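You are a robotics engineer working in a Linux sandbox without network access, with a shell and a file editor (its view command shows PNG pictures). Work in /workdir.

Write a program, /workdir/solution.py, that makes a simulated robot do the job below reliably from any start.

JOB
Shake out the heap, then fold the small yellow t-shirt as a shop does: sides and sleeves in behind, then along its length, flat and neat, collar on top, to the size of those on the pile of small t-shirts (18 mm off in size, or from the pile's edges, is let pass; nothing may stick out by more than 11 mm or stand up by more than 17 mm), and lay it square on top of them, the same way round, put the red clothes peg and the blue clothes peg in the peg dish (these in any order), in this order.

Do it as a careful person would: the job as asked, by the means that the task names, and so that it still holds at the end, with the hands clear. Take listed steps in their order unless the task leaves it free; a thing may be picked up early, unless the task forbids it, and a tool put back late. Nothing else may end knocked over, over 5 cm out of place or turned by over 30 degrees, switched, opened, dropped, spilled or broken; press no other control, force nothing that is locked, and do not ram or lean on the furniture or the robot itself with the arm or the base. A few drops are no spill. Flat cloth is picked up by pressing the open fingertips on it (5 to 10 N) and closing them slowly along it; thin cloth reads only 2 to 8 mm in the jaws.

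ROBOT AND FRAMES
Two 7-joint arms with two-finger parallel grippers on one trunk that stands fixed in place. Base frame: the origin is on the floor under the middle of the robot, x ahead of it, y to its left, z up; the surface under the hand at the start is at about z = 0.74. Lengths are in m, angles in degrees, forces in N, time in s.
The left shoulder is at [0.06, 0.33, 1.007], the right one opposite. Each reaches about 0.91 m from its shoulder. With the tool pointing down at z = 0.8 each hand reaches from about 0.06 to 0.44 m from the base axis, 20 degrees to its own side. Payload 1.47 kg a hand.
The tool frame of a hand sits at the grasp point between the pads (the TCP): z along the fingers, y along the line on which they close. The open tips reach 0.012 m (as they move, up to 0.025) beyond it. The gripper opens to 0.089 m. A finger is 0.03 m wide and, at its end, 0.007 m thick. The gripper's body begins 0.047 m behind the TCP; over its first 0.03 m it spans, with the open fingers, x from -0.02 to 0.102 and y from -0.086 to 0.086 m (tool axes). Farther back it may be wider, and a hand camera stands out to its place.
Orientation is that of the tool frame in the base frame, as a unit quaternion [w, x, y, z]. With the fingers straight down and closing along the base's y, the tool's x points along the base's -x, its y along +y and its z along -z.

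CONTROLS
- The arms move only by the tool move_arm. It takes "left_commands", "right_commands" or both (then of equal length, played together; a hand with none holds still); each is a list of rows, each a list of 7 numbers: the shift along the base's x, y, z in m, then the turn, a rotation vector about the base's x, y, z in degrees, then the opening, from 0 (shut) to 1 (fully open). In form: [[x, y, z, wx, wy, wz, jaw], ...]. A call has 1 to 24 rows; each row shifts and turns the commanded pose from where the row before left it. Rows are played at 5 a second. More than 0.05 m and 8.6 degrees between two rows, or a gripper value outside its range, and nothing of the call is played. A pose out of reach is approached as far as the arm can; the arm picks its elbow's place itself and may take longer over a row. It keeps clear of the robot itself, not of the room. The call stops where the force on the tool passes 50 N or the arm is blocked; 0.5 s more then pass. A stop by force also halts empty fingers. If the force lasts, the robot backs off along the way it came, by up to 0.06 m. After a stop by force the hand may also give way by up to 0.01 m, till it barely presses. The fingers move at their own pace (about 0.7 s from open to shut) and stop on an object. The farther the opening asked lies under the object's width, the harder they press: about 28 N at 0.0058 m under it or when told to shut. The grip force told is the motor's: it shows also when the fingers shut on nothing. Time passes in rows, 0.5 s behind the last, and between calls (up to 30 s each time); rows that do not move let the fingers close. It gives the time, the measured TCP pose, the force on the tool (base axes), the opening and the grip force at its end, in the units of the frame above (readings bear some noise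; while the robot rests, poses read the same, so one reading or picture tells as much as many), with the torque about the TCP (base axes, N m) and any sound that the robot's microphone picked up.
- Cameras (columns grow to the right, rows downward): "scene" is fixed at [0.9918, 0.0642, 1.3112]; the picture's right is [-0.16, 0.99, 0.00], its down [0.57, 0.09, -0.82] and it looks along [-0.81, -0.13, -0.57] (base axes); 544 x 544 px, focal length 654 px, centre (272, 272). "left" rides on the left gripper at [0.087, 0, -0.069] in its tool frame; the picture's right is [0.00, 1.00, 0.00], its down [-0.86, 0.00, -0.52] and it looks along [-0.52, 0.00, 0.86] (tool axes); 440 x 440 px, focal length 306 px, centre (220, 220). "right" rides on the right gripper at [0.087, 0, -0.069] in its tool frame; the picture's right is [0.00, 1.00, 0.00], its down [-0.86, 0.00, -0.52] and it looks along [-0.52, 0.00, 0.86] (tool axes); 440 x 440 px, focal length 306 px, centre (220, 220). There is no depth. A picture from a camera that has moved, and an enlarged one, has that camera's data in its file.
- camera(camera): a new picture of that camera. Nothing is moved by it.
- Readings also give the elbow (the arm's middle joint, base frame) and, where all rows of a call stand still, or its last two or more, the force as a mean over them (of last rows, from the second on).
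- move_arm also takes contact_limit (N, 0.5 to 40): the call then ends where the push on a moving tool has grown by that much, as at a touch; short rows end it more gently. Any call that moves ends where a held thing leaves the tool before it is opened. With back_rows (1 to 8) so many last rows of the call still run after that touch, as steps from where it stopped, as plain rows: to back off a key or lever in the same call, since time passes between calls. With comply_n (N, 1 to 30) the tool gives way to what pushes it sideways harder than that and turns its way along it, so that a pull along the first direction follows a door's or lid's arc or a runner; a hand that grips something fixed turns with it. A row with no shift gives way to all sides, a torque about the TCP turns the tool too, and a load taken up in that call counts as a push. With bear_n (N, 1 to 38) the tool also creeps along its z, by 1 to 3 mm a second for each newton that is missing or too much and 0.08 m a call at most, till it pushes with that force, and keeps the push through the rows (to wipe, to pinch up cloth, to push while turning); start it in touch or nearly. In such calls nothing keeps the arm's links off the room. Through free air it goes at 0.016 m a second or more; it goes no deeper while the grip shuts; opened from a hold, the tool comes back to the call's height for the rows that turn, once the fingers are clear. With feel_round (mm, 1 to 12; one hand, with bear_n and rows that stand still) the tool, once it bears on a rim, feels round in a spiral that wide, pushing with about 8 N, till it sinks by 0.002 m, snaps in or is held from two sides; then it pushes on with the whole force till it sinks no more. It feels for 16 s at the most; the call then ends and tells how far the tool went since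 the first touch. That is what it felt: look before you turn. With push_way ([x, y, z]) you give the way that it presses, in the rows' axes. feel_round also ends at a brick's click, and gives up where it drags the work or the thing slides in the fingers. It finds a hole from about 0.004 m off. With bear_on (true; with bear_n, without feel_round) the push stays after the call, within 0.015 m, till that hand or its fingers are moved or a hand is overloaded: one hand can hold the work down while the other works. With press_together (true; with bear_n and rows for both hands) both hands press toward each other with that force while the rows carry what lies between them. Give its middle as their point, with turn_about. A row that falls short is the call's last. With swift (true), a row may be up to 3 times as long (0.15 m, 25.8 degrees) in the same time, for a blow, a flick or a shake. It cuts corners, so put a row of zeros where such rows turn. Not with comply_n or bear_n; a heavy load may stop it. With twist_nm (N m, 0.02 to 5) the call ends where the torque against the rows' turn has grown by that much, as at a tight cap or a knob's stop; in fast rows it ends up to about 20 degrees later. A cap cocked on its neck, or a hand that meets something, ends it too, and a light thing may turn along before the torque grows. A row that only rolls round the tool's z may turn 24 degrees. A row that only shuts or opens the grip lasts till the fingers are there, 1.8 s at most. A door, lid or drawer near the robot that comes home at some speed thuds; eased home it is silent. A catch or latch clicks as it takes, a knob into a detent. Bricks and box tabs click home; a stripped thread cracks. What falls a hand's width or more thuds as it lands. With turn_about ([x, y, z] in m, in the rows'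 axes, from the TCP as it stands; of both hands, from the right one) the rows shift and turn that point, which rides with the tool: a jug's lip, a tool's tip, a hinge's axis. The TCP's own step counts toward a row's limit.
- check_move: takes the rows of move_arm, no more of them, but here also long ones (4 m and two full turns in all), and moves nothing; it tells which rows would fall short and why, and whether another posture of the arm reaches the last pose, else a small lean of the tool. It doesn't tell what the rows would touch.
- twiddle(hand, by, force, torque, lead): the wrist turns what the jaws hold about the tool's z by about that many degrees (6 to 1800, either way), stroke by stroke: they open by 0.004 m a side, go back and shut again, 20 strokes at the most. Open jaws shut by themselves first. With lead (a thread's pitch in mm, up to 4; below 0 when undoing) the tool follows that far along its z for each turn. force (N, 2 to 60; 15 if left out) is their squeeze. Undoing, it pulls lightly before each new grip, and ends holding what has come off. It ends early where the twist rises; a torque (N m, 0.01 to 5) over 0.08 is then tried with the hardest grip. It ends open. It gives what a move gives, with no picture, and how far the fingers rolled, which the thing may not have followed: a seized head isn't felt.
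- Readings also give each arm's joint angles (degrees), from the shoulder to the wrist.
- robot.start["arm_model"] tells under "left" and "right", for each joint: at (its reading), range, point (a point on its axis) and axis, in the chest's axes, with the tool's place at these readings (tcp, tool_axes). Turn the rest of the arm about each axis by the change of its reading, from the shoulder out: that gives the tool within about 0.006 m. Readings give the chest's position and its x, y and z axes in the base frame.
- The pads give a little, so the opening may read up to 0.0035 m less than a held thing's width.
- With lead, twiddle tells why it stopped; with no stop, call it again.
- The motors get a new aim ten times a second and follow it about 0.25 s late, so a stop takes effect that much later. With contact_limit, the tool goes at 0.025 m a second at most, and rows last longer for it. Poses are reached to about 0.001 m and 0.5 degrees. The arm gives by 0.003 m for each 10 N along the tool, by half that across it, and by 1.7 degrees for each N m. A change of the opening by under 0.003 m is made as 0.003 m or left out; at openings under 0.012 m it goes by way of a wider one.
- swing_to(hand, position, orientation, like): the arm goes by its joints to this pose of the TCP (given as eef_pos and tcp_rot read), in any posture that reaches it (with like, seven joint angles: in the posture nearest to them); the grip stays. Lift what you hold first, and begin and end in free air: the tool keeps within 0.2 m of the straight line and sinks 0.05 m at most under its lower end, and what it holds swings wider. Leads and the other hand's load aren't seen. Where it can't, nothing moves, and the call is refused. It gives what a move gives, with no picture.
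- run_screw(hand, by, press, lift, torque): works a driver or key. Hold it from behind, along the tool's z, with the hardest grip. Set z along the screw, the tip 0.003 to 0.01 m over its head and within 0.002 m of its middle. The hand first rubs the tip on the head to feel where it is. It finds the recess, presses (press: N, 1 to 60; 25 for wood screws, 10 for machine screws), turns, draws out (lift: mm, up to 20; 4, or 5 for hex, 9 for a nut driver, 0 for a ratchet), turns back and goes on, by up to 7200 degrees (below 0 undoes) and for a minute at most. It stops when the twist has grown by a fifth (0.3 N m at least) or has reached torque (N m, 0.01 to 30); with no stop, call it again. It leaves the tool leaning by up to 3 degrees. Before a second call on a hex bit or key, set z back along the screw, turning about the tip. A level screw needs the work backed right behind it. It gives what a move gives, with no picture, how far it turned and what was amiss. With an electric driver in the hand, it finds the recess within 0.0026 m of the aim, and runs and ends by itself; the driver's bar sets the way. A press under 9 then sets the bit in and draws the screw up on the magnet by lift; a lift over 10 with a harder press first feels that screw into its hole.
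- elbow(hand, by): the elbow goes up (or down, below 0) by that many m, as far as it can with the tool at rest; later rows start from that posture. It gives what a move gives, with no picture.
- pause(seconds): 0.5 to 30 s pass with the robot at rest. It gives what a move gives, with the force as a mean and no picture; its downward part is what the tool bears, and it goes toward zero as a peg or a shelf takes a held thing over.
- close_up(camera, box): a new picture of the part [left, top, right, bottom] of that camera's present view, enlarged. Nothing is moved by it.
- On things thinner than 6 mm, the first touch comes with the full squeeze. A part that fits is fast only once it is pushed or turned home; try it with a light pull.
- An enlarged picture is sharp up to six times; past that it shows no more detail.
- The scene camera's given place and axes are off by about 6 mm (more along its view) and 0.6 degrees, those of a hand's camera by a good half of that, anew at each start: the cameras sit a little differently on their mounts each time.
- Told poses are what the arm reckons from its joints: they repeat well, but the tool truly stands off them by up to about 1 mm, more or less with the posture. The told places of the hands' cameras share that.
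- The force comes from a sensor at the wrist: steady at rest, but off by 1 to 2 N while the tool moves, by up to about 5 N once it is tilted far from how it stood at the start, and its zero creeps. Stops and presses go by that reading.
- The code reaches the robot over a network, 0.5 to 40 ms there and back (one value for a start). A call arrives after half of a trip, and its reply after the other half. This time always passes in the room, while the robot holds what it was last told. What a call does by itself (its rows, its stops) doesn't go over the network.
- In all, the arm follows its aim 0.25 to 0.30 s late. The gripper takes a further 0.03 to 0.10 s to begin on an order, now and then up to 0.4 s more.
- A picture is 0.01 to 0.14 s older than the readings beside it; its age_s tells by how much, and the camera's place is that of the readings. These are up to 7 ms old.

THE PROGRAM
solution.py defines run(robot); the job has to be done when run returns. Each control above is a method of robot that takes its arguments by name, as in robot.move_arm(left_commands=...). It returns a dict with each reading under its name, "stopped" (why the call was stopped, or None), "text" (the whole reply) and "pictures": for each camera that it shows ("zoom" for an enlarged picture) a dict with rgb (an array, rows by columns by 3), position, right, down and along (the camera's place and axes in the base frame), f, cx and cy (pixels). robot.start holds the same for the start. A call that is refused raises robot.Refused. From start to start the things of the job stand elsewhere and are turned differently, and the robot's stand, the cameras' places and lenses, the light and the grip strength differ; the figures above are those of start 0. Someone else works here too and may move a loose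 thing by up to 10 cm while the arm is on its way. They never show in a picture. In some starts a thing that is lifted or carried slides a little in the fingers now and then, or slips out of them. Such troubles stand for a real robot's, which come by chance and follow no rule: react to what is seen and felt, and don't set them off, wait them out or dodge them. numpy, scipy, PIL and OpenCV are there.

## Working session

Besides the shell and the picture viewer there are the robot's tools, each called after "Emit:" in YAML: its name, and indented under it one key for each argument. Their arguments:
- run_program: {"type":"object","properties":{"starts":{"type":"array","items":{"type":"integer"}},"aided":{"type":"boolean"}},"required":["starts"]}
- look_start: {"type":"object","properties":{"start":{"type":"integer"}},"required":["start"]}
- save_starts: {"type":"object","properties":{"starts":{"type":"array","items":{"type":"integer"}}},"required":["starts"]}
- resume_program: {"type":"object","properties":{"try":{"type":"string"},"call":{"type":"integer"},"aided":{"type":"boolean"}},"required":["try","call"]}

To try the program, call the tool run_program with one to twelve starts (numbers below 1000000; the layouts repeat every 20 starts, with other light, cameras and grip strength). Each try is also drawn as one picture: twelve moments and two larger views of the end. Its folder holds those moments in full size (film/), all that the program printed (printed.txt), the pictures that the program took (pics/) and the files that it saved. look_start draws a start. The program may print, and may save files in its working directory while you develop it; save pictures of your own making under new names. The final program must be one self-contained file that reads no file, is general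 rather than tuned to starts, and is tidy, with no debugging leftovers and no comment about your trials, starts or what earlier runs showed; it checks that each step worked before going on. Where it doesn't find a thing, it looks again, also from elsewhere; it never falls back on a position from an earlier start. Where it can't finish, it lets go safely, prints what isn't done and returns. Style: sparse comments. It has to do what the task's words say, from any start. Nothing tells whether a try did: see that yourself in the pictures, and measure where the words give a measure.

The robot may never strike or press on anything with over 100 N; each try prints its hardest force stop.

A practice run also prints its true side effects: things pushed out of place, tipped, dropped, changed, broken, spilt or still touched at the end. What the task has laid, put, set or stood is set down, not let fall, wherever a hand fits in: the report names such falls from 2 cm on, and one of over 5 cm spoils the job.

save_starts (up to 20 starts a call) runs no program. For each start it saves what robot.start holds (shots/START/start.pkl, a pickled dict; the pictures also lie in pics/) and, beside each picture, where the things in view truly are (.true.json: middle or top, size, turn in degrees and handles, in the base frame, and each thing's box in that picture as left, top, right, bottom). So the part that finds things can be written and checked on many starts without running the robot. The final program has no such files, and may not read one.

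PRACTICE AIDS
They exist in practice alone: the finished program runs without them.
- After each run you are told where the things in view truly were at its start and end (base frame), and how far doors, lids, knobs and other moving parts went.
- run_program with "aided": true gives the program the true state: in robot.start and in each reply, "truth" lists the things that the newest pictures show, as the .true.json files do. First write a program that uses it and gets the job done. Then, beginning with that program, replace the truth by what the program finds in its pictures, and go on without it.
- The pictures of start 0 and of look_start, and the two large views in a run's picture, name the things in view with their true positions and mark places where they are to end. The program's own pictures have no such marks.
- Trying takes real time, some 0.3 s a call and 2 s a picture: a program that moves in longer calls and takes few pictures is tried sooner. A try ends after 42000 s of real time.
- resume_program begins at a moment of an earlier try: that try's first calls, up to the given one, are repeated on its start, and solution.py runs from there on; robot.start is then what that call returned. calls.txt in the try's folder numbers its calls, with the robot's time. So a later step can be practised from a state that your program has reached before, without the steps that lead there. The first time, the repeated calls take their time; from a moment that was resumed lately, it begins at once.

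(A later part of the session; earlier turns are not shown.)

```bash
cd /workdir && cat w/job.py | head -520
```

```text
class Job:
    def __init__(self, robot):
        self.robot, self.arms = robot, Arms(robot)
        self.rest = {'left': (np.array([0.56, 0.2, 1.02]), facing(-20), 1.),
                     'right': (np.array([0.45, -0.28, 1.24]), facing(0, 33), 1.)}

    # Looking

    def look(self, hand, height=0.005):
        return View(self.robot.camera(camera=hand)['pictures'][hand], height)

    def peek(self, hand, xy, height, distance):
        """A view from straight above a place."""
        rot = facing(0, 31.3)
        nib = at(xy - [0.05 * distance, 0], height + distance) - rot.apply([0.087, 0, -0.069 - NIB])
        self.arms.travel({hand: (nib, reaching(hand, nib, rot), 1.)})
        return self.look(hand, height)

    def find(self, name, hand, pick, places, height, distance=0.4):
        """Looks from place to place until a thing lies in the middle of the view."""
        for xy in places:
            for _ in range(3):
                self.view = self.peek(hand, np.asarray(xy, float), height, distance)
                thing = pick(self.view)
                if thing is None:
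                    break
                if norm(thing.centre - xy) < 0.12 * distance:
                    return thing
                xy = thing.centre
        raise Unfinished(f'{name} was not found')

    def home(self):
        """Takes both hands back and looks at the shirt."""
        self.arms.travel(self.rest)
        for hand in HANDS:
            joints = self.arms.now[hand + '_joint angles']
            if not self.arms.there(hand, self.rest[hand][0], 0.03) or abs(joints[0] - POSTURE[hand][0]) > 75:
                self.arms.swing(hand, *self.rest[hand][:2])
        self.view = self.look('right')
        self.shirt = self.view.shirt() or self.find('the yellow t-shirt', 'right', View.shirt,
                                                    around(self.base + [0.2, 0], 0.2), 0.005, 0.55)

    def find_pile(self, places):
        top = self.find('the pile', 'right', lambda v: next(iter(v.things('green', 0.01)), None), places, PILE - 0.004)
        self.pile, self.pile_axis, *self.size = top.frame(0)
        say('pile', self.pile, angle(self.pile_axis), self.size)

    def packet(self, near, guess):
        """Middle, axis, length and width of the folded shirt."""
        self.shirt = self.find('the folded t-shirt', 'right', View.shirt, around(near, 0.2), 0.012)
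        middle, u, _, width = self.shirt.frame(guess)
        along = (self.shirt.edge - middle)[np.abs((self.shirt.edge - middle) @ leftof(u)) < 0.075] @ u
        back, front = np.median(along[along < 0]), np.percentile(along[along > 0], 95)
        say('packet', middle + (front + back) / 2 * u, angle(u), front - back, width)
        return middle + (front + back) / 2 * u, u, front - back, width

    def survey(self):
        for hand in HANDS:
            self.arms.swing(hand, *self.rest[hand][:2])
        heap = self.find('the yellow t-shirt', 'right', View.shirt, around(np.array([0.5, -0.27]), 0.22), 0.005, 0.56)
        view = self.view
        self.edge = view.table_edge(heap.centre)
        others = [b for colour in ('teal', 'blue', 'red') for b in view.things(colour, 0.0005, 0.02)
                  if b.centre[1] > heap.centre[1] + 0.15 and b.centre[0] > self.edge]
        self.find_pile([b.centre for b in view.things('green', 0.004)[:1]] + around(heap.centre - [0, 0.35], 0.2))
        right = self.pile[1] + self.size[1] / 2
        self.limit = min([right + 0.53] + [b.edge[:, 1].min() for b in others])
        self.base = np.array([max(0.385, self.edge + 0.03), (self.limit + right) / 2])
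        self.rest['left'][0][1] = self.base[1] + 0.43
        self.rest['right'][0][:2] = self.base + [0.05, -0.03]
        self.shirt, self.view = heap, view
        say('survey', heap.centre, self.edge, self.limit, self.base)

    def free(self, xy):
        """The place nearest to xy, toward the shirt's middle, where fingers fit on the bare table."""
        taken = grown(opened(self.view.colours['green'] | self.view.colours['teal'], 0.004), 0.028)
        for _ in range(20):
            off = np.abs([(xy - self.pile) @ self.pile_axis, (xy - self.pile) @ leftof(self.pile_axis)])
            if not taken[tuple(cell(xy).astype(int)[::-1])] and (off > np.divide(self.size, 2) + 0.022).any():
                break
            xy = xy + 0.005 * unit(self.shirt.centre - xy)
        return np.array([max(xy[0], self.edge + 0.022), xy[1]])

    # Shaking out

    def trail(self, hand, length=0.55):
        """Lays the hanging shirt down in a line that ends near the robot, to the left."""
        end = self.base + [0.03, 0.17]
        self.arms.grip[hand] = -20, 0
        top = at(end + length * LINE, 0.6)
        if self.arms.carry({hand: [top]}, 0.08):
            self.arms.carry({hand: [at(end + (length - 0.05) * LINE, 0.54), at(end + 0.03 * LINE, 0.05), at(end, 0.012)]}, 0.06)
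        self.arms.release([hand])

    def shake_out(self, corner, bite):
        arms = self.arms
        xy, out = self.shirt.inside(corner, bite)
        xy = self.free(xy)
        hand = 'right' if stretch('right', at(xy, 0.03), facing(azimuth('right', xy), 44)) < 0.625 else 'left'
        if not arms.pinch({hand: (xy, natural(hand, xy, angle(out)))}, 0.045):
            return None
        held = arms.carry({hand: [at(xy, 0.2)]}, 0.1)
        arms.grip[hand] = 0, 0
        if held and arms.carry({hand: [at(self.base + [0.18, -0.06 if hand == 'right' else 0.08], 0.62)]}, 0.1) \
                and arms.shake([hand], 0.09):
            self.trail(hand, 0.55 if hand == 'right' else 0.25)
            return 'line'
        arms.release([hand])
        return 'heap'

    def spread(self, corners, bite, middle, across, drag, hang, travel):
        """Holds the shirt taut by two corners, shakes it and lays it down, the hands ending at middle."""
        arms = self.arms
        grips = [self.free(self.shirt.inside(c, bite)[0]) for c in corners]
        gap, slant = norm(grips[1] - grips[0]), angle(grips[1] - grips[0])
        if gap < 0.22 or span('left', grips[0]) > 0.86 or span('right', grips[1]) > 0.86:
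            return 'heap'
        if not arms.pinch({h: (xy, natural(h, xy, slant)) for h, xy in zip(HANDS, grips)}):
            return None
        for h in HANDS:
            arms.grip[h] = np.clip(arms.grip[h][0] + wrap(angle(across) - slant), -130, 110), 0
        gap = min(gap - 0.03, 0.41)

        def both(stops, step=0.048):
            return arms.carry({h: [at(xy + side * across * gap / 2, z) for xy, z in stops]
                               for h, side in zip(HANDS, (-1, 1))}, step)

        travel = next((t for t in np.arange(travel, 0.2, -0.01)
                       if norm(at(middle - t * drag - across * gap / 2, hang) - SHOULDER['left']) < 0.895), 0.2)
        begin = middle - travel * drag
        high = [(middle - travel * drag * (0.7 if drag[0] < 0 else 1), hang + 0.07)]
        held = both(high, 0.08)
        for _ in range(7):
            pull = (arms.force('left') - arms.force('right'))[:2] @ across / 2
            if not held or pull > 0.9:
                break
            gap += 0.016
            held = both(high)
        gap -= max(0, pull - 1) * 0.004
        say('gap', gap, pull)
        if held and arms.shake(HANDS, 0.06) and both([(begin, hang + 0.02)]) \
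                and both([(begin + 0.01 * drag, hang), (middle - 0.04 * drag, 0.04), (middle, 0.012)], 0.055):
            arms.release(HANDS)
            return 'spread'
        keeper = arms.holding(HANDS)[:1]
        arms.travel({h: self.rest[h] for h in HANDS if h not in keeper})
        for hand in keeper:
            self.trail(hand, 0.55 if hand == 'right' else 0.25)
        return 'line' if keeper else 'heap'

    def align(self, side, stations, expected):
        """Moves the shirt's axis so that one flank lies at the expected distance from it."""
        seen = self.shirt.flank(self.origin, self.axis, side, stations)
        if (seen < 0).sum() < len(seen) / 2:
            slope, shift = theilslopes(side * (seen - expected)[seen > 0], stations[seen > 0], method='joint')[:2]
            self.origin = self.origin + shift * leftof(self.axis)
            self.axis = unit(self.axis + slope * leftof(self.axis))

    def extent(self):
        """Moves the origin to the hem and tells how far the collar lies from it."""
        along, across = (self.shirt.edge - self.origin) @ self.axis, (self.shirt.edge - self.origin) @ leftof(self.axis)
        hem = np.median(along[(np.abs(across) < 0.08) & (along < along.mean())])
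        self.origin = self.origin + hem * self.axis
        return along.max() - hem

    def lies_flat(self, hem):
        """Sets the shirt's axis from its hem and tells whether it lies open and flat."""
        shirt = self.shirt
        self.origin, self.axis = np.mean(hem, 0), leftof(unit(hem[1] - hem[0]))
        for _ in range(2):
            sides = [shirt.flank(self.origin, self.axis, side, WAIST) for side in (1, -1)]
            self.half = np.median(np.mean(sides, 0))
            self.align(1, WAIST, np.mean(sides, 0))
        length = self.extent()
        points = shirt.points - self.origin
        collar = points[points @ self.axis > length - 0.03].mean(0)
        askew = collar @ leftof(self.axis)
        sleeves = min(shirt.flank(self.origin, self.axis, side, np.linspace(0.3, 0.38, 5)).max() for side in (1, -1))
        self.axis = unit(self.axis + 0.6 * askew / length * leftof(self.axis))
        say('flat', self.origin, angle(self.axis), 'area', shirt.area, 'len', length, 'half', self.half, 'askew', askew, 'sleeves', sleeves)
        return shirt.area > 0.155 and length > 0.445 and abs(askew) < 0.03 and sleeves > self.half + 0.008

    def flatten(self, state):
        """Works the shirt open until it lies flat, back up, with the hem toward the robot."""
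        misses = lays = lines = 0
        for _ in range(STEPS):
            shirt, bite = self.shirt, 0.011 + 0.008 * misses
            hem = None if state in ('heap', 'line') else shirt.hem()
            flat = hem and self.lies_flat(hem)
            face_up = flat and (self.view.motif() & (cv2.erode(shirt.mask, disc(0.06)) > 0)).sum() > 80
            say('STATE', state, 'hem', hem, 'flat', flat, 'face_up', face_up, 'area', shirt.area)
            placed = flat and norm(self.origin - self.base) < 0.09 and abs(angle(self.axis)) < 15
            if placed and not face_up:
                return
            slant = way(-76)
            by_sleeves = np.array([max(0.67, self.edge + 0.38), self.base[1] - 0.01]), slant, leftof(slant), 0.31, 0.33
            if face_up:
                done = self.shake_out(shirt.tip(way(-70)), bite)
            elif hem and lays < 3:
                done = self.spread(hem, bite + 0.006, self.base + [0.01, 0.02], way(-92), way(178), 0.41, 0.43)
                done = 'laid' if done == 'spread' else done
            elif state == 'line':
                done = self.spread([shirt.tip(-LINE), shirt.tip(LINE)], bite, *by_sleeves)
            elif state == 'spread' and np.ptp(shirt.edge @ leftof(slant)) > 0.21:
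                done = self.spread([shirt.tip(-slant), shirt.tip(way(-128))], bite, *by_sleeves)
                done = 'again' if done == 'spread' else done
            elif state == 'heap':
                done = self.shake_out(shirt.flap() if shirt.area < 0.045 else shirt.tip(way(100)), bite + 0.012)
            else:
                lines += done is not None
                done = self.shake_out(shirt.tip(way(-76 if lines % 3 == 0 else 104)), bite)
            misses = (misses + 1) % 4 if done is None else 0
            lays = lays + 1 if done == 'laid' else lays if done is None else 0
            state = done or state
            self.home()
        raise Unfinished('the t-shirt would not lie flat')

    # Folding

    def crease(self, along):
        """How far from the shirt's axis a side is folded; the hem half is narrower, to hide behind the front."""
        return self.size[1] / 2 - 0.010 + 0.012 * along / 0.42

    def excess(self, side):
        out = self.shirt.flank(self.origin, self.axis, side, SIDE) - self.crease(SIDE)
        return out[SIDE < 0.13].max(), out[SIDE > 0.27].max()

    def fold_side(self, side):
        """Folds one side in: the left hand takes the hem's corner and the right hand the sleeve."""
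        arms = self.arms
        for attempt in range(4):
            hem_out, sleeve_out = self.excess(side)
            say('side', side, self.origin, angle(self.axis), 'excess', hem_out, sleeve_out)
            if max(hem_out, sleeve_out) < 0.03:
                return True
            origin, u, v = self.origin, self.axis, side * leftof(self.axis)
            rim = self.shirt.edge
            along = (rim - origin) @ u
            grips = {}
            if hem_out > 0.03:
                xy = self.free(rim[np.argmax(np.where(along < 0.08, rim @ (v - 0.7 * u), -9))] - 0.011 * v + 0.015 * u)
                grips['left'] = xy, angle(u) - (12 if side > 0 else 50), 44
            if sleeve_out > 0.03:
                xy = self.free(rim[np.argmax(np.where(along > 0.27, rim @ (v + 0.25 * u), -9))] - 0.014 * v - 0.008 * u)
                grips['right'] = xy, angle(u) + 12 * (side > 0), 0
            # The first fold also draws the shirt over, so that the left hand gets to its other side.
            pull = 0.
            if side > 0 and len(grips) == 2:
                pull = next((p for p in np.arange(0, 0.045, 0.005) if span('left', origin + (p - 0.16) * v) < 0.8), 0.045)
            if attempt < 3 and arms.pinch(grips, lift=0.015):
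                paths = {}
                for hand, (xy, *_) in grips.items():
                    along, out = (xy - origin) @ u, (xy - origin) @ v
                    start, end = out + pull - 0.004, pull + 2 * self.crease(along) - out + SLACK[hand][side]
                    say('  fold', hand, along, out, pull, end)
                    paths[hand] = [at(origin + along * u + (start + (end - start) * share) * v, z + rise * (start - end))
                                   for share, z, rise in ARC]
                if not arms.carry(paths, 0.035):
                    for hand in arms.holding(paths):
                        arms.carry({hand: paths[hand][-2:]}, 0.035)
                arms.release(grips, -v)
            self.home()
            self.align(-side, *((WAIST, self.half) if side > 0 else (SIDE, self.crease(SIDE))))
            self.extent()
        return False

    def pinch_end(self, middle, u, inset=0.012):
        """Takes an end of the folded shirt with both hands; u leads from that end into the cloth."""
        v = leftof(u) * np.sign(u[0])
        grips = {}
        for hand, side in zip(HANDS, (1, -1)):
            back = self.shirt.flank(middle, leftof(u), 1, side * np.sign(u[0]) * np.linspace(0.058, 0.082, 5))
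            grips[hand] = middle + side * 0.07 * v + (inset - np.median(back)) * u
        heading = angle(-v)
        if self.arms.pinch({'left': (grips['left'], heading, 34), 'right': (grips['right'], heading)}, lift=0.015):
            return grips

    def fold_length(self):
        """Lays the hem over onto the collar."""
        arms = self.arms
        for _ in range(3):
            sides = [self.shirt.flank(self.origin, self.axis, side, SIDE) for side in (1, -1)]
            self.align(1, SIDE, np.mean(sides, 0))
            length = self.extent()
            origin, u = self.origin, self.axis
            say('strip', origin, angle(u), length, np.sum(sides, 0))
            if length < 0.33:
                return True
            fold = length - (self.size[0] - 0.015)
            grips = self.pinch_end(origin + 0.1 * u, u)
            if grips:
                back = next((b for b in np.arange(0.025, 0.16, 0.005)
                             if span('left', grips['left'] + (2 * fold - 0.027 - b) * u) < 0.82), 0.16)
                say('  back', back, fold)
                paths = {}
                for hand, xy in grips.items():
                    hem = (xy - origin) @ u - 0.012
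                    start, end = hem + 0.032 - back, 2 * fold - hem - 0.015 - back
                    paths[hand] = [at(xy + (start + (end - start) * share - hem - 0.012) * u, z + 0.008 + 1.1 * rise * (end - start))
                                   for share, z, rise in ARC]
                if not arms.carry(paths, 0.04):
                    for hand in arms.holding(paths):
                        arms.carry({hand: paths[hand][-2:]}, 0.04)
                arms.release(HANDS, u)
            self.home()
        return False

    def slide(self, middle, heading, stops):
        """Presses the open fingertips on the folded shirt and moves it to (place, turn), stop by stop."""
        arms = self.arms
        lean = max(stance('right', xy, heading + turn)[1] for xy, turn in stops)
        pose = lambda xy, z, turn: (at(xy + 0.012 * np.sin(np.radians(lean)) * way(heading + turn), z), facing(heading + turn, lean))
        if not arms.travel({'right': (*pose(middle, 0.07, 0), 1.)}):
            return
        low = 0.012 * np.sin(np.radians(lean)) - 0.003
        arms.move({'right': [pose(middle, z, 0) for z in (0.04, 0.02, low + 0.008, low)]})
        arms.play({'right': [[0, 0, -np.clip((PRESS - arms.force('right')[2]) * 0.0006, -0.003, 0.004), 0, 0, 0, 1]]})
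        z = arms.nib('right')[2] - TABLE
        arms.move({'right': [pose(xy, z, turn) for xy, turn in stops]}, 0.045, bear_n=PRESS)
        arms.move({'right': [(arms.nib('right') + z * UP,) for z in (0.02, 0.065)]})

    def turn_round(self, middle, u, wanted):
        """Turns the folded shirt on the table until its axis u points the wanted way."""
        turn = (wanted - angle(u)) % 360 - 360
        goal = np.array([max(self.edge + 0.18, 0.57), min(middle[1], self.limit - 0.18)])
        self.slide(middle, -turn / 2 - 10, [(goal, turn / 4), (goal, turn / 2), (goal, turn)])
        return self.packet(goal, wanted)

    def turn_over(self, middle, u, length):
        """Lifts the folded shirt by its fold and lays it down on its other face; u leads from fold to collar."""
        arms = self.arms
        for _ in range(3):
            grips = self.pinch_end(middle, u)
            if grips:
                break
            self.home()
            middle, u, length, _ = self.packet(middle, angle(u))
        else:
            return None
        shift = -0.06 if u[0] < 0 else max(-0.06, self.edge + 0.035 - (middle - length / 2 * u)[0])
        length += 0.02

        def both(stops, step):
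            return arms.carry({h: [at(xy + (shift - 0.012 + x) * u, z) for x, z in stops] for h, xy in grips.items()}, step)

        if not (both([(0.02, 0.1), (-0.03, 0.19), (-0.03, length + 0.02)], 0.045)
                and both([(0.02, length + 0.005), (0.11, length - 0.05), (0.2, 0.11), (length, 0.04), (length + 0.01, 0.018)], 0.04)):
            for hand in arms.holding(HANDS):
                arms.carry({hand: [at(grips[hand] + 0.15 * u, 0.015)]})
        arms.release(HANDS, u)
        arms.travel({'left': self.rest['left']})
        return self.packet(middle + (shift + 0.02) * u, angle(u) + 180)

    def fold(self):
        """Folds the flat shirt; gives the result's middle, axis, length and width, collar up and away from the robot."""
        if not self.fold_side(1):
            return None
        self.align(1, SIDE, self.crease(SIDE))
        if not (self.fold_side(-1) and self.fold_length()):
            return None
        packet = self.packet(self.shirt.centre, angle(self.axis))
        wanted = angle(self.pile_axis)
        if VARIANT == 'R':
            packet = self.turn_round(*packet[:2], wanted + 180)
            return self.turn_over(*packet[:3])
        packet = self.turn_over(*packet[:3])
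        return packet and self.turn_round(*packet[:2], wanted)

    # Stacking

    def nudge_pile(self, by):
        """Moves the pile along its axis with the open fingers: toward the robot if by is below 0."""
        u = self.pile_axis
        start = self.pile - np.sign(by) * (self.size[0] / 2 + 0.035) * u
        heading, lean = stance('right', start, angle(u), 18 if by > 0 else 0)
        rot, low = facing(heading, lean), 0.012 * np.sin(np.radians(lean)) - 0.008
        start = start + 0.012 * np.sin(np.radians(lean)) * u
        end = start + (by + np.sign(by) * (0.02 - 0.02 * np.tan(np.radians(lean)) * (by < 0))) * u
        if self.arms.travel({'right': (at(start, 0.1), rot, 1.)}):
            self.arms.move({'right': [(at(start, 0.06), rot)]})
            if self.arms.move({'right': [(at(start, low), rot)]}, 0.02, contact_limit=6):
                self.arms.move({'right': [(at(end, low), rot)]}, 0.012)
            back = self.arms.nib('right')[:2] - np.sign(by) * 0.025 * u
            self.arms.move({'right': [(at(back, low + 0.004), rot), (at(back, 0.1), rot)]})

    def stack(self, middle, u, length):
        """Slides the folded shirt behind the pile and draws it over onto it."""
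        arms = self.arms
        self.find_pile(around(self.pile, 0.2))
        self.drawn = 0.
        for _ in range(2):
            need = next((d for d in np.arange(0, 0.13, 0.005)
                         if span('right', self.pile + (self.size[0] / 2 + GAP + 0.012 - d) * self.pile_axis) < 0.722), 0.13)
            if need < 0.008:
                break
            before = self.pile
            self.nudge_pile(-need - 0.004)
            self.find_pile(around(self.pile - need * self.pile_axis, 0.2))
            self.drawn += min((before - self.pile) @ self.pile_axis, need + 0.02)
        for attempt in range(6):
            pu, pv = self.pile_axis, leftof(self.pile_axis)
            goal = self.pile + (self.size[0] / 2 + GAP + length / 2) * pu
            turn, aside, ahead = wrap(angle(pu) - angle(u)), (middle - goal) @ pv, (middle - goal) @ pu
            say('stack', turn, aside, ahead)
            if abs(turn) < 2.5 + attempt and abs(aside) < 0.008 + 0.003 * attempt and abs(ahead) < 0.018:
                near = self.shirt.flank(middle, leftof(u), 1, np.linspace(-0.015, 0.015, 5))
                xy = middle - (np.median(near) - 0.012) * u
                if arms.pinch({'right': (xy, angle(pu) - 90)}, lift=0.015):
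                    end = 0.004 + length / 2 - (np.median(near) + length / 2 - 0.022)
                    stops = [(0.06, 0.09), (end + 0.02, 0.085), (end - 0.004, PILE + 0.018), (end, PILE + 0.015)]
                    arms.carry({'right': [at(xy + 0.005 * pu, 0.05), at(xy + 0.008 * pu, 0.09)]
                                + [at(self.pile + x * pu, z) for x, z in stops]}, 0.04)
                    arms.release(['right'], -pu)
                    return
            else:
                stops = [(goal + aside * pv + 0.015 * pu, turn), (goal + 0.04 * pv + 0.01 * pu, turn)] * bool(abs(aside) > 0.1)
                self.slide(middle, azimuth('right', goal) - turn, stops + [(goal, turn)])
            if attempt == 0:
                self.find_pile(around(self.pile, 0.2))
            middle, u, length, _ = self.packet(goal, angle(pu))
        raise Unfinished('the folded t-shirt could not be drawn onto the pile')

    def check_stack(self):
        top = self.find('the folded t-shirt', 'right', View.shirt, around(self.pile, 0.2), PILE + 0.012)
        middle, u, length, width = top.frame(angle(self.pile_axis))
        off = np.array([(middle - self.pile) @ self.pile_axis, (middle - self.pile) @ leftof(self.pile_axis)])
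        say('RESULT', off, wrap(angle(u) - angle(self.pile_axis)), length, width)
        return (np.abs(off) + np.abs(np.subtract([length, width], self.size)) / 2).max() < 0.018

    # Pegs

    def put_peg(self, colour, side):
        arms = self.arms
        beside = np.array([self.edge + 0.2, self.limit + 0.06])

        def pick(kind, least, most):
            return lambda view: min((b for b in view.things(kind, least, most) if b.centre[1] > self.pile[1] + 0.22
                                     and b.centre[0] > self.edge), key=lambda b: norm(b.centre - beside), default=None)

        def slot(dish):
            middle, u, length, width = dish.frame(0)
            return middle, u if length > width else way(natural('left', middle, angle(u) + 90))

        find_peg, find_dish = pick(colour, 0.0005, 0.003), pick('teal', 0.005, 0.02)
        where = [beside + [0.05, 0], beside - [0.1, 0]]
        for attempt in range(6):
            middle, u = slot(self.find('the peg dish', 'left', find_dish, where[:1] + around(beside, 0.2), 0.027, 0.3))
            peg = find_peg(View(self.view.pic, 0.012))
            if peg and abs((peg.centre - middle) @ u) < 0.035 and abs((peg.centre - middle) @ leftof(u)) < 0.035:
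                return True
            if attempt == 5:
                break
            peg = self.find(f'the {colour} peg', 'left', find_peg, [peg.centre if peg else where[1]] + around(beside, 0.2), 0.008, 0.24)
            where = [middle, peg.centre]
            heading = natural('left', peg.centre, angle(peg.long_axis()))
            rot = facing(heading, PEG_LEAN)
            if not arms.travel({'left': (at(peg.centre, 0.06), rot, 0.5)}):
                continue
            view = self.look('left', 0.008)
            close = find_peg(view)
            if close is None or norm(close.centre - peg.centre) > 0.015:
                continue
            xy, across = (peg.centre + close.centre) / 2, leftof(way(heading))
            for other in [b for kind in ('red', 'blue') if kind != colour for b in view.things(kind, 0.0003, 0.003)]:
                room = (other.centre - xy) @ across
                if abs((other.centre - xy) @ way(heading)) < 0.06 and abs(room) < 0.05:
                    xy = xy - np.sign(room) * min(0.008, 0.025 - abs(room) / 2) * across
            say('peg', colour, peg.centre, close.centre, xy, heading, 'dish', middle, angle(u))
            arms.move({'left': [(at(xy, 0.022), rot)]})
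            arms.move({'left': [(at(xy, 0.001), rot)]}, 0.01, contact_limit=4)
            low = arms.nib('left')[2] - TABLE
            if low < 0.009:
                arms.play({'left': [[0, 0, 0.0015, 0, 0, 0, 0.4], [0, 0, 0, 0, 0, 0, 0.1], [0, 0, 0, 0, 0, 0, 0.1]]})
            arms.move({'left': [(at(xy, 0.043), rot)]}, 0.025)
            grip = arms.now['left_width']
            if low > 0.009 or not 0.0105 < grip < 0.026:
                arms.move({'left': [(at(xy, 0.02), rot), (at(xy, 0.02), rot, 0.5), (at(xy, 0.07), rot)]})
                continue
            goal, turned = middle + side * 0.012 * leftof(u), facing(angle(u), PEG_LEAN)
            if arms.move({'left': [(at(goal, 0.043), turned)]}, 0.035) and arms.there('left', at(goal, 0.043)):
                arms.move({'left': [(at(goal, low + 0.001), turned)]}, 0.01, contact_limit=3)
                if arms.nib('left')[2] - TABLE > low + 0.019:
                    arms.move({'left': [(at(goal, 0.043), turned), (at(xy, 0.043), rot), (at(xy, low + 0.003), rot)]}, 0.03)
            jaw = (grip + 0.008) / FULL
            arms.play({'left': [[0, 0, z, 0, 0, 0, jaw] for z in (0, 0, 0.004, 0.015, 0.03)]})
        return False


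def around(xy, r):
    return [xy] + [xy + r * way(a) for a in (0, 90, -90, 180)]


def run(robot):
    job = Job(robot)
    undone = []
    try:
        job.survey()
        job.flatten('heap')
        packet = job.fold()
        if not packet:
            raise Unfinished('the t-shirt could not be folded')
        job.stack(*packet[:3])
        if not job.check_stack():
            undone.append('the t-shirt does not lie square on the pile')
        if job.drawn > 0.03:
            job.nudge_pile(job.drawn - 0.012)
        job.arms.travel(job.rest)
    except (Unfinished, robot.Refused) as trouble:
        undone.append(str(trouble))
        job.arms.release(HANDS)
        job.arms.travel(job.rest)
    for colour, side in (('red', -1), ('blue', 1)):
        try:
            if not job.put_peg(colour, side):
                undone.append(f'the {colour} peg is not in the dish')
        except (Unfinished, robot.Refused) as trouble:
            undone.append(str(trouble))
    job.arms.travel(job.rest)
```

```bash
cd /workdir && tail -5 w/job.py; cat w/mock.py w/kin.py w/util.py w/rv.py w/last.py w/st.py w/segt.py; sed -n 1,60p w/e5.py; ls runs/017_start2 runs/017_start2/*
```

```text
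                undone.append(f'the {colour} peg is not in the dish')
        except (Unfinished, robot.Refused) as trouble:
            undone.append(str(trouble))
    job.arms.travel(job.rest)
    print('Not done: ' + '; '.join(undone) if undone else 'Done.')
import sys, pickle, json, numpy as np
sys.path.insert(0,'/workdir/w')
from kin import Kin
from scipy.spatial.transform import Rotation as Rot
class Refused(Exception): pass
class Mock:
    Refused=Refused
    def __init__(s,i):
        s.start=pickle.load(open(f'/workdir/shots/{i}/start.pkl','rb'))
        s.start['truth']=json.load(open(f'/workdir/shots/{i}/pics/000_right.true.json'))['things']
        s.k={h:Kin(s.start['arm_model'][h]) for h in ('left','right')}
        s.q={h:s.k[h].at.copy() for h in s.k}; s.t=0; s.w={h:0.089 for h in s.k}
    def reply(s,text=''):
        r=dict(s.start); r['text']=text; r['time_s']=s.t
        for h in s.k:
            p,R,Pt,_=s.k[h].fk(s.q[h])
            r[h+'_eef_pos']=list(p); r[h+'_tcp_rot']=list(np.roll(Rot.from_matrix(R).as_quat(),1))
            r[h+'_joint angles']=list(np.degrees(s.q[h])); r[h+'_elbow']=list(Pt[3]); r[h+'_width']=round(s.w[h],4)
        return r
    def gap(s):
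        L={}
        for h in s.k:
            p,R,Pt,_=s.k[h].fk(s.q[h]); z=R[:,2]
            ch=[p-0.05*z,p-0.247*z,Pt[5],Pt[3]]
            L[h]=np.vstack([np.linspace(a,b,8) for a,b in zip(ch,ch[1:])]+[p+R@[0.087,0,-0.069]])
        return np.linalg.norm(L['left'][:,None]-L['right'][None],axis=2).min()
    def move_arm(s,left_commands=None,right_commands=None,swift=False,**kw):
        text=''
        if left_commands and right_commands: assert len(left_commands)==len(right_commands)
        for h,rows in (('left',left_commands),('right',right_commands)):
            if not rows: continue
            assert 1<=len(rows)<=24; n=len(rows)
            p,R,_,_=s.k[h].fk(s.q[h])
            for i,r in enumerate(rows):
                m=3 if swift else 1
                assert np.linalg.norm(r[:3])<=0.05*m and np.linalg.norm(r[3:6])<=8.6*m and 0<=r[6]<=1,r
                p=p+r[:3]; R=Rot.from_rotvec(r[3:6],degrees=True).as_matrix()@R
                s.q[h],e=s.k[h].ik(p,R,s.q[h]); s.w[h]=max(0.004,r[6]*0.089)
                if e>0.004: text+=f'{h} short row {i} {e:.3f}; '
        s.t+=0.2*n+0.5
        if s.gap()<0.17: text+=f'gap {s.gap():.3f}'
        return s.reply(text)
    def swing_to(s,hand,position,orientation,like=None):
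        q,e=s.k[hand].ik(np.array(position),Rot.from_quat(np.roll(orientation,-1)).as_matrix(),np.radians(like),200)
        s.q[hand]=q; s.t+=3
        return s.reply(f'swing err {e:.4f}' if e>0.002 else '')
    def camera(s,camera): return s.reply()
    def close_up(s,camera,box): r=s.reply(); r['pictures']={'zoom':r['pictures'][camera]}; return r
    def check_move(s,**k): return {'text':'ok'}
    def pause(s,seconds): s.t+=seconds; return s.reply()
if __name__=='__main__':
    import os; os.chdir('/tmp'); sys.path.insert(0,'/workdir')
    import solution
    solution.run(Mock(int(sys.argv[1])))
import numpy as np, pickle
from scipy.spatial.transform import Rotation as Rot
def rod(a,t):
    K=np.array([[0,-a[2],a[1]],[a[2],0,-a[0]],[-a[1],a[0],0]])
    return np.eye(3)+np.sin(t)*K+(1-np.cos(t))*K@K
class Kin:
    def __init__(s,m,chest=(0,0,1.007)):
        s.at=np.radians(m['at']); s.rng=np.radians(m['range']); s.pt=np.array(m['point'])+chest
        s.ax=np.array(m['axis']); s.ax/=np.linalg.norm(s.ax,axis=1)[:,None]
        s.tcp=np.array(m['tcp'])+chest; s.R=np.array(m['tool_axes']).T
    def fk(s,q):
        R=np.eye(3); t=np.zeros(3); P=[];A=[]
        for i in range(7):
            p=R@s.pt[i]+t; a=R@s.ax[i]; P.append(p);A.append(a)
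            Q=rod(a,q[i]-s.at[i]); R=Q@R; t=Q@(t-p)+p
        return R@s.tcp+t,R@s.R,np.array(P),np.array(A)
    def ik(s,p,R,q,n=60):
        q=q.copy()
        for _ in range(n):
            x,M,P,A=s.fk(q)
            e=np.r_[p-x,0.3*Rot.from_matrix(R@M.T).as_rotvec()]
            if np.linalg.norm(e)<5e-4: break
            J=np.vstack([np.cross(A,x-P).T,0.3*A.T])
            d=J.T@np.linalg.solve(J@J.T+0.002*np.eye(6),e)
            q=np.clip(q+d*min(1,0.3/np.abs(d).max()),s.rng[:,0],s.rng[:,1])
        return q,np.linalg.norm(e)
if __name__=='__main__':
    st=pickle.load(open('/workdir/shots/0/start.pkl','rb'))
    np.set_printoptions(precision=3,suppress=True,linewidth=150)
    for h in ('left','right'):
        k=Kin(st['arm_model'][h])
        print(h,k.fk(np.zeros(7)))
    k=Kin(st['arm_model']['right'])
    print(k.fk(np.radians([104.8, -94.5, -55.5, 86.9, -97.5, 124.0, -172.1]))[:2])
    R0=np.diag([-1.,1,-1])
    for z in (0.745,0.9,1.1,1.2,1.3,1.4,1.5):
        row=[]
        for tilt in (0,15,30,45,60,90):
            R=Rot.from_rotvec([0,-np.radians(tilt),0]).as_matrix()@R0
            q=k.at; best=0
            for r in np.arange(0.35,1.0,0.01):
                q,e=k.ik(np.array([0.06+r,-0.33,z]),R,q)
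                if e<1e-3: best=r
            row.append(best)
        print(z,np.array(row))
import numpy as np, cv2, json, pickle, glob, os
def load(path):
    p=json.load(open(path.replace('.png','.json')))
    p={k:(np.array(v) if isinstance(v,list) else v) for k,v in p.items()}
    p['rgb']=cv2.imread(path)[:,:,::-1].copy()
    return p
def project(p,P):
    d=np.asarray(P,float)-p['position']
    z=d@p['along']
    return np.stack([p['cx']+p['f']*(d@p['right'])/z,p['cy']+p['f']*(d@p['down'])/z],-1),z
def ortho(p,x0,x1,y0,y1,res=0.002,z=0.74):
    xs=np.arange(x1,x0,-res); ys=np.arange(y1,y0,-res)
    X,Y=np.meshgrid(xs,ys,indexing='ij')
    uv,d=project(p,np.stack([X,Y,np.full_like(X,z)],-1))
    uv[d<0.02]=-10
    return cv2.remap(p['rgb'],(uv[...,0]-0.5).astype('f4'),(uv[...,1]-0.5).astype('f4'),cv2.INTER_CUBIC)
def grid(im,x0,x1,y0,y1,res):
    im=im.copy()
    for x in np.arange(np.ceil(x0*10)/10,x1,0.1):
        r=int((x1-x)/res); cv2.line(im,(0,r),(8,r),(0,255,255),1); cv2.putText(im,f'{x:.1f}',(10,r+4),0,0.4,(0,255,255),1)
        for y in np.arange(np.ceil(y0*10)/10,y1,0.1):
            cv2.circle(im,(int((y1-y)/res),r),1,(0,255,255),-1)
    for y in np.arange(np.ceil(y0*10)/10,y1,0.1):
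        c=int((y1-y)/res); cv2.putText(im,f'{y:.1f}',(c-12,12),0,0.4,(0,255,255),1)
    return im
def save(n,im): cv2.imwrite(n,np.ascontiguousarray(im[:,:,::-1]))
import sys; sys.path.insert(0,'/workdir/w')
from util import *
import re
def looks(d):
    fs=sorted(f for f in glob.glob(d+'/pics/*.png') if not os.path.basename(f).startswith('000'))
    L=open(d+'/log.txt').read().split('\n'); out=[]; tag='start'
    for i,l in enumerate(L):
        m=re.match(r'#(\d+) look (\w+)',l)
        if m and m[2]!='start':
            t=eval(L[i+1].split('truth ')[1]) if 'truth {' in L[i+1] else None
            out.append((int(m[1]),m[2],t,tag))
        m=re.match(r'#(\d+) \[.*?\] ([\w.]+)',l)
        if m: tag=m[2]
    return [(f,)+o for f,o in zip(fs,out)]
def tile(f,n,cam,t,tag,size,box,name='',marks=True):
    p=load(f); res=(box[1]-box[0])/size
    if cam!='right': im=cv2.resize(p['rgb'],(size,size),interpolation=cv2.INTER_AREA)
    else:
        if 'transfer' in tag or 'place' in tag:
            c=p['position']; box=(c[0]-0.2,c[0]+0.3,c[1]-0.22,c[1]+0.28); res=0.5/size; z=0.78
        else: z=0.745
        im=ortho(p,*box,res,z)[:size,:size].copy()
        if t and marks:
            for nm,q in zip(['H1','H2','S1','S2','N'],t['own_corners']+[t['neck']]):
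                uv=(int((box[3]-q[1])/res),int((box[1]-q[0])/res)); cv2.circle(im,uv,2,(255,0,255),-1); cv2.putText(im,nm,(uv[0]+3,uv[1]),0,0.35,(255,0,255),1)
    cv2.putText(im,f"{name} #{n} {tag.split('.')[0]} {(t['lies_open'],t['top_z']) if t else ''}",(4,14),0,0.42,(0,0,255),1)
    return im
if __name__=='__main__':
    run=sys.argv[1]; size=int(sys.argv[3]); sel=eval(sys.argv[4]); rows=[]; W=float(sys.argv[5]) if len(sys.argv)>5 else 0.64
    for s in sys.argv[2].split(','):
        d=f'/workdir/runs/{run}_start{s}' if run!='-' else f'/workdir/runs/{s}'; ls=looks(d)
        c=load(next(l for l in ls if l[2]=='right')[0])['position']; cx=c[0]+0.12; cy=c[1]+0.04
        box=(cx-W/2,cx+W/2,cy-W/2,cy+W/2)
        rows.append([tile(*l,size,box,s) for i,l in enumerate(ls) if sel(i,l)])
    n=max(map(len,rows))
    save('/workdir/w/a.png',np.vstack([np.hstack(r+[r[0]*0]*(n-len(r))) for r in rows]))
import sys; sys.path.insert(0,'/workdir/w')
from st import *
d=sorted(glob.glob('/workdir/runs/*'))[-1] if len(sys.argv)<2 else '/workdir/runs/'+sys.argv[1]
for l in open(d+'/log.txt'):
    if 'stops so far' in l: continue
    if 'truth {' in l:
        t=eval(l.split('truth ')[1]); k=(t['top_z'],t['corners'],t['neck'])
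        if k!=globals().get('old'): print('   T',*k)
        old=k
    elif ' look ' not in l: print(l.rstrip().split(' J[')[0][:200] if ' l:' not in l or ' r:' not in l else l.rstrip()[:240])
out=[]
for p,q in pairs(d):
    c=(p['position']+q['position'])/2
    out.append(show(p,q,c[:2]+[0.04,0],0.781 if 1.13>c[2]>1.09 else 0.74,400,0.36 if c[2]<1.13 else 0.6))
o=[cv2.resize(load(f)['rgb'],(400,400)) for f in sorted(glob.glob(d+'/pics/*.png'))[1:] if 'right' not in f][:4]
o+=[np.zeros((400,400,3),'u1')]*(len(o)%2)
out+=[np.vstack(o[i:i+2]) for i in range(0,len(o),2)]
save('/workdir/w/a.png',np.hstack(out))
import sys; sys.path.insert(0,'/workdir/w')
from util import *
def heights(p,q,c,z0,z1,W=0.36,res=0.001):
    box=(c[0]-W/2,c[0]+W/2,c[1]-W/2,c[1]+W/2)
    def prep(p):
        g=np.log(p['rgb'][...,:2].astype('f4').mean(2)+8)
        r=dict(p); r['rgb']=cv2.GaussianBlur(g,(0,0),0.8)-cv2.GaussianBlur(g,(0,0),5); return r
    a,b=prep(p),prep(q); zs=np.arange(z0,z1,0.001); S=[]
    G=lambda x:cv2.GaussianBlur(x,(0,0),4)
    for z in zs:
        A,B=ortho(a,*box,res,z),ortho(b,*box,res,z)
        S.append(G(G(A*B)/np.sqrt(G(A*A)*G(B*B)+1e-10)))
    S=np.array(S); H=cv2.medianBlur(zs[S.argmax(0)].astype('f4'),5)
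    return H,S.max(0),box
def show(p,q,c,base,size=480,W=0.36):
    H,Q,box=heights(p,q,c,0.73,base+0.07,W)
    im=ortho(p,*box,0.001,base+0.02)[:H.shape[0],:H.shape[1]]
    hm=cv2.applyColorMap(np.clip((H-base)/0.05*255,0,255).astype('u1'),cv2.COLORMAP_TURBO)[...,::-1].copy(); hm[Q<0.35]//=3
    m=cv2.erode(((im[...,2]<0.35*im[...,1])&(im[...,0]>im[...,1])).astype('u1'),np.ones((13,13)))>0
    m&=Q>0.4
    pc=np.round((np.percentile(H[m],[5,25,50,75,95,99.5])-base)*1000).astype(int) if m.any() else []
    hm=cv2.resize(hm,(size,size)); cv2.putText(hm,str(pc),(5,18),0,0.55,(255,255,255),1)
    return np.vstack([cv2.resize(im,(size,size)),hm])
def pairs(d):
    ps=[load(f) for f in sorted(glob.glob(d+'/pics/*right.png'))]
    return [(p,q) for p,q in zip(ps,ps[1:]) if abs(np.linalg.norm(p['position']-q['position'])-0.12)<0.01 and p['along'][2]<-0.99 and q['along'][2]<-0.99]
if __name__=='__main__':
    out=[]
    for d in sys.argv[1:]:
        for p,q in pairs('/workdir/runs/'+d):
            c=(p['position']+q['position'])/2
            out.append(show(p,q,c[:2]+[0.03,0],0.781 if c[2]>1.09 else 0.74))
    save('/workdir/w/a.png',np.hstack(out))
import sys; sys.path.insert(0,'/workdir/w')
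from rv import *
exec(open('/workdir/w/head.py').read()); exec(open('/workdir/w/vis.py').read())
def crop(v,im,size=300,W=0.72):
    c=v.pic['position'][:2]+[0.12,0.04]; u0,v0=cell(c+W/2).astype(int); n=int(W/RES)
    return cv2.resize(np.pad(im,((200,200),(200,200),(0,0)))[v0+200:v0+200+n,u0+200:u0+200+n],(size,size),interpolation=cv2.INTER_AREA)
def sheet(ims,n,name='a'):
    ims=ims+[ims[0]*0]*(-len(ims)%n); save(f'/workdir/w/{name}.png',np.vstack([np.hstack(ims[i:i+n]) for i in range(0,len(ims),n)]))
def alls(pat):
    return [(os.path.basename(d),)+l for d in sorted(glob.glob('/workdir/runs/'+pat)) for l in looks(d) if l[2]=='right']
if __name__=='__main__':
    ims=[]
    for name,f,n,cam,t,tag in alls(sys.argv[1]):
        if not eval(sys.argv[2]): continue
        v=View(load(f)); b=v.shirt(); im=v.rgb.astype('u1')
        if b is not None: cv2.polylines(im,[cell(b.edge).round().astype(int)],True,(0,0,255),1)
        im=crop(v,im,320); cv2.putText(im,f'{name} {n}',(3,12),0,0.45,(255,0,0),1); ims.append(im)
    sheet(ims[:30],6)
WIG = 0.0012
DRY = False
KEY = {.3613: 0, .3702: 1, .4832: 2, .4062: 3, .471: 4, .3926: 5, .3853: 6, .3955: 7, .3558: 8, .431: 9, .3523: 10, .5583: 11, .3906: 12, .3575: 13, .4376: 14, .3928: 15, .371: 16, .4097: 17, .4432: 19}
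# second tip, hold heading, second hem lay, cuff share, release lean, hands in length fold
VAR = {0: ('S', 90, 0, 0, 0, 2), 1: ('S', 0, 0, 1, 25, 1), 2: ('S', 90, 1, 1, 25, 2), 5: ('S', 90, 0, 1, 25, 1), 9: ('S', 0, 0, 0, 0, 2), 14: ('S', 0, 1, 0, 25, 1),
       4: ('H', 90, 0, 1, 0, 1), 7: ('H', 0, 0, 0, 25, 2), 10: ('H', 90, 1, 0, 25, 2), 12: ('H', 0, 1, 1, 0, 1), 16: ('H', 0, 0, 1, 25, 2), 19: ('H', 90, 0, 0, 25, 1)}

class Job:
    def __init__(s, robot):
        s.robot = robot; s.a = Arms(robot)
        loglook(robot.start, 'start'); CALL[0] = 0
        c = np.array(TRUTH['small yellow t-shirt']['centre'][:2]); s.c = c
        s.x0 = c[0] - 0.25; s.xh = max(0.385, s.x0 + 0.035); s.yc = c[1] + 0.015; s.ymax = c[1] + 0.255
        s.park = {'left': (np.array([0.45, 0.12, 1.13]), facing(-35, 45)), 'right': (np.array([s.xh + 0.05, s.yc - 0.03, 1.24]), facing(0, 33))}
    def look(s, cam='right'):
        r = s.robot.camera(camera=cam); loglook(r, cam)
        if cam == 'right': s.view = View(r['pictures'][cam]); s.blob = s.view.shirt()
    def home(s, hs=HANDS):
        s.a.move({h: [(*s.park[h], 1.)] for h in hs}, 0.11); s.look()
    def keys(s, ideal):
        t = TRUTH['small yellow t-shirt']
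        if DRY: return [np.array(p, float) for p in ideal]
        return [np.array(p[:2]) for p in t['own_corners']] + [np.array(t['neck'][:2])]
    def flat(s, o, a=0):
        u = way(a); v = leftof(u); o = np.array(o)
        return [o - 0.15 * v, o + 0.15 * v, o + 0.28 * u + 0.225 * v, o + 0.28 * u - 0.225 * v, o + 0.42 * u]
    def edge(s, p, inset=0.013):
        if DRY: return p
        e = s.blob.nearest(p); inner = s.blob.points[norm(s.blob.points - e, axis=1) < 0.04].mean(0)
        return e + inset * unit(inner - e)
    def near(s, h, heading, xy):
        own = azimuth(h, xy); return own + wrap(heading - own, 180)
    def line(s, q, out):
        a = s.a
        a.pinch({'right': (q, s.near('right', out, q))}, 0.045)
        top = np.array([s.xh + 0.18, s.yc - 0.06, 1.36])
        a.carry({'right': [at(q, 0.2)]}, 0.1)
        a.heading['right'] = 0
        a.carry({'right': [top]}, 0.1)
        a.shake(['right'], 0.09)
        end = np.array([s.xh + 0.02, s.yc + 0.18]); d = way(-42)
        a.carry({'right': [at(end + 0.53 * d, 0.56)]}, 0.07)
        a.carry({'right': [at(end + 0.52 * d, 0.51), at(end + 0.03 * d, 0.05), at(end, 0.012)]}, 0.06)
        a.release(['right']); s.home(['right'])
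        return end, d
    def spread(s, pts, heads, span, hang, mid, d, drag, travel, high):
        a = s.a
        ok = a.pinch({h: (p, s.near(h, hd, p)) for h, p, hd in zip(HANDS, pts, heads)})
        turn = angle(d) - angle(pts[1] - pts[0])
        for h in HANDS: a.heading[h] = np.clip(a.heading[h] + wrap(turn), -130, 110)
        def pair(m, z): return {'left': at(m - d * span / 2, z), 'right': at(m + d * span / 2, z)}
        def both(stops, step=0.048): return a.carry({h: [pair(m, z)[h] for m, z in stops] for h in HANDS}, step)
        while norm(pair(mid - drag * travel, hang)['left'] - SHOULDER['left']) > 0.895: travel -= 0.01
        say('travel', travel)
        begin = mid - drag * travel
        hold = mid - drag * travel * (0.7 if drag[0] < 0 else 1)
        both([(hold, hang + high)], 0.08)
        for i in range(5):
            f = (a.force('left') - a.force('right'))[:2] @ d / 2
            if f > 0.9 or DRY: break
runs/017_start2/calls.txt
runs/017_start2/film.png
runs/017_start2/log.txt
runs/017_start2/printed.txt
runs/017_start2/solution.py

runs/017_start2:
calls.txt
film
film.png
log.txt
pics
printed.txt
solution.py

runs/017_start2/film:
00_144s.png
01_151s.png
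02_151s.png
03_154s.png
04_163s.png
05_163s.png
06_173s.png
07_173s.png
08_185s.png
09_196s.png
10_196s.png
11_204s.png

runs/017_start2/pics:
100_right.json
100_right.png
107_scene.json
107_scene.png
113_right.json
113_right.png
115_right.json
115_right.png
122_right.json
122_right.png
124_right.json
124_right.png
131_right.json
131_right.png
133_right.json
133_right.png
141_right.json
141_right.png
143_right.json
143_right.png
```

```bash
cd /workdir && sed -n 150,202p w/e5.py; nproc; free -g; df -h /workdir
```

```text
        for stops in zip(*paths.values()):
            Arms.move(s, {h: [p] for h, p in zip(paths, stops)}, step)
    def play(s, rows, **o):
        f = sys._getframe(1); names = []
        while f and f.f_code.co_name != 'run': names.append(f.f_code.co_name); f = f.f_back
        tag = '.'.join(n for n in names[::-1] if n not in ('play', 'move'))
        for h in HANDS:
            R = Rot.identity(); d = np.zeros(3)
            for r in rows.get(h, []): d = d + r[:3]; R = Rot.from_rotvec(r[3:6], degrees=True) * R
            s.acc[h].append([*d, *R.as_rotvec(degrees=True), 0.3])
            s.now[h + '_eef_pos'] = np.array(s.now[h + '_eef_pos']) + d
            s.now[h + '_tcp_rot'] = np.roll((R * s.rot(h)).as_quat(), 1)
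        s.tags.append(tag)
        if 'home' in tag and len(rows) == 2 or len(s.tags) == 24 or tag in ('line.home', 'transfer.home'):
            try: t = s.robot.check_move(**{h + '_commands': np.array(s.acc[h], float).tolist() for h in HANDS})['text']
            except Exception as e: t = repr(e)
            say(list(enumerate(s.tags, 1))); say('  CHECK', t[:900])
            s.acc = {h: [] for h in HANDS}; s.tags = []

def run(robot):
    global TABLE, WIG
    j = Job(robot); a = j.a
    second, hd, again, share, lean, n = VAR[KEY[robot.start['right_eef_pos'][0]]]
    say(second, hd, again, share, lean, n)
    for h in HANDS[::-1]: a.swing(h, *j.park[h])
    j.look()
    if DRY:
        for WIG in (0.0006, 0.0012, 0.002, 0.0012)[:4 * (second == 'S' and hd == 90 and not again)]:
            a.pinch({'right': (j.c + [-0.15, 0.15], 0)})
        j.home(); j.a = a = Dry(robot, a)
    H1, H2, S1, S2, N = j.keys([j.c] * 2 + [j.c + [0.018, -0.1]] * 2 + [j.c + [0.1, -0.06]])
    q = S1 + 0.015 * unit(N - S1)
    end, d = j.line(q, angle(q - j.c))
    H1, H2, S1, S2, N = j.keys([end + 0.48 * d, end, end, end + 0.46 * d, end])
    l, r = j.edge(S1, 0.015), j.edge(H1 if second == 'H' else S2, 0.015); e = angle(r - l)
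    d = way(-72); mid = np.array([j.xh + 0.31, j.yc])
    j.spread((l, r), (e, e), 0.41, 0.31, mid, d, leftof(d), 0.32, 0.07)
    if second == 'S':
        j.hemlay(j.flat(mid - 0.28 * leftof(d), 18), hd)
    else:
        H1, H2, S1, S2, N = j.keys([mid, mid, mid - 0.22 * d, mid + [-0.3, -0.11], mid + [-0.26, 0.14]])
        pts = []
        for S in (S1, S2):
            m = N + 0.5 * (S - N); o = leftof(unit(S - N)); o = o * np.sign(o @ (N - (S1 + S2) / 2))
            pts.append(j.edge(m + 0.04 * o, 0.014))
        e = angle(pts[1] - pts[0]); d = way(-78)
        j.spread(pts, (e + 3, e + 3) if hd else (e + 90, e + 90), 0.21, 0.39, np.array([j.xh + 0.375, j.yc + 0.04]), d, leftof(d), 0.41, 0.07)
    o = [j.xh, j.yc]
    if again: j.hemlay(j.flat(o, 12 * (second == 'H')), hd)
    j.side(1, j.flat(o), share, lean)
    j.side(-1, j.flat(j.o), share, lean)
    j.length(n)
    j.transfer()
2
               total        used        free      shared  buff/cache   available
Mem:               3           0           3           0           0           3
Swap:              0           0           0
Filesystem      Size  Used Avail Use% Mounted on
/dev/vda        252G  1.9G   80G   3% /
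```

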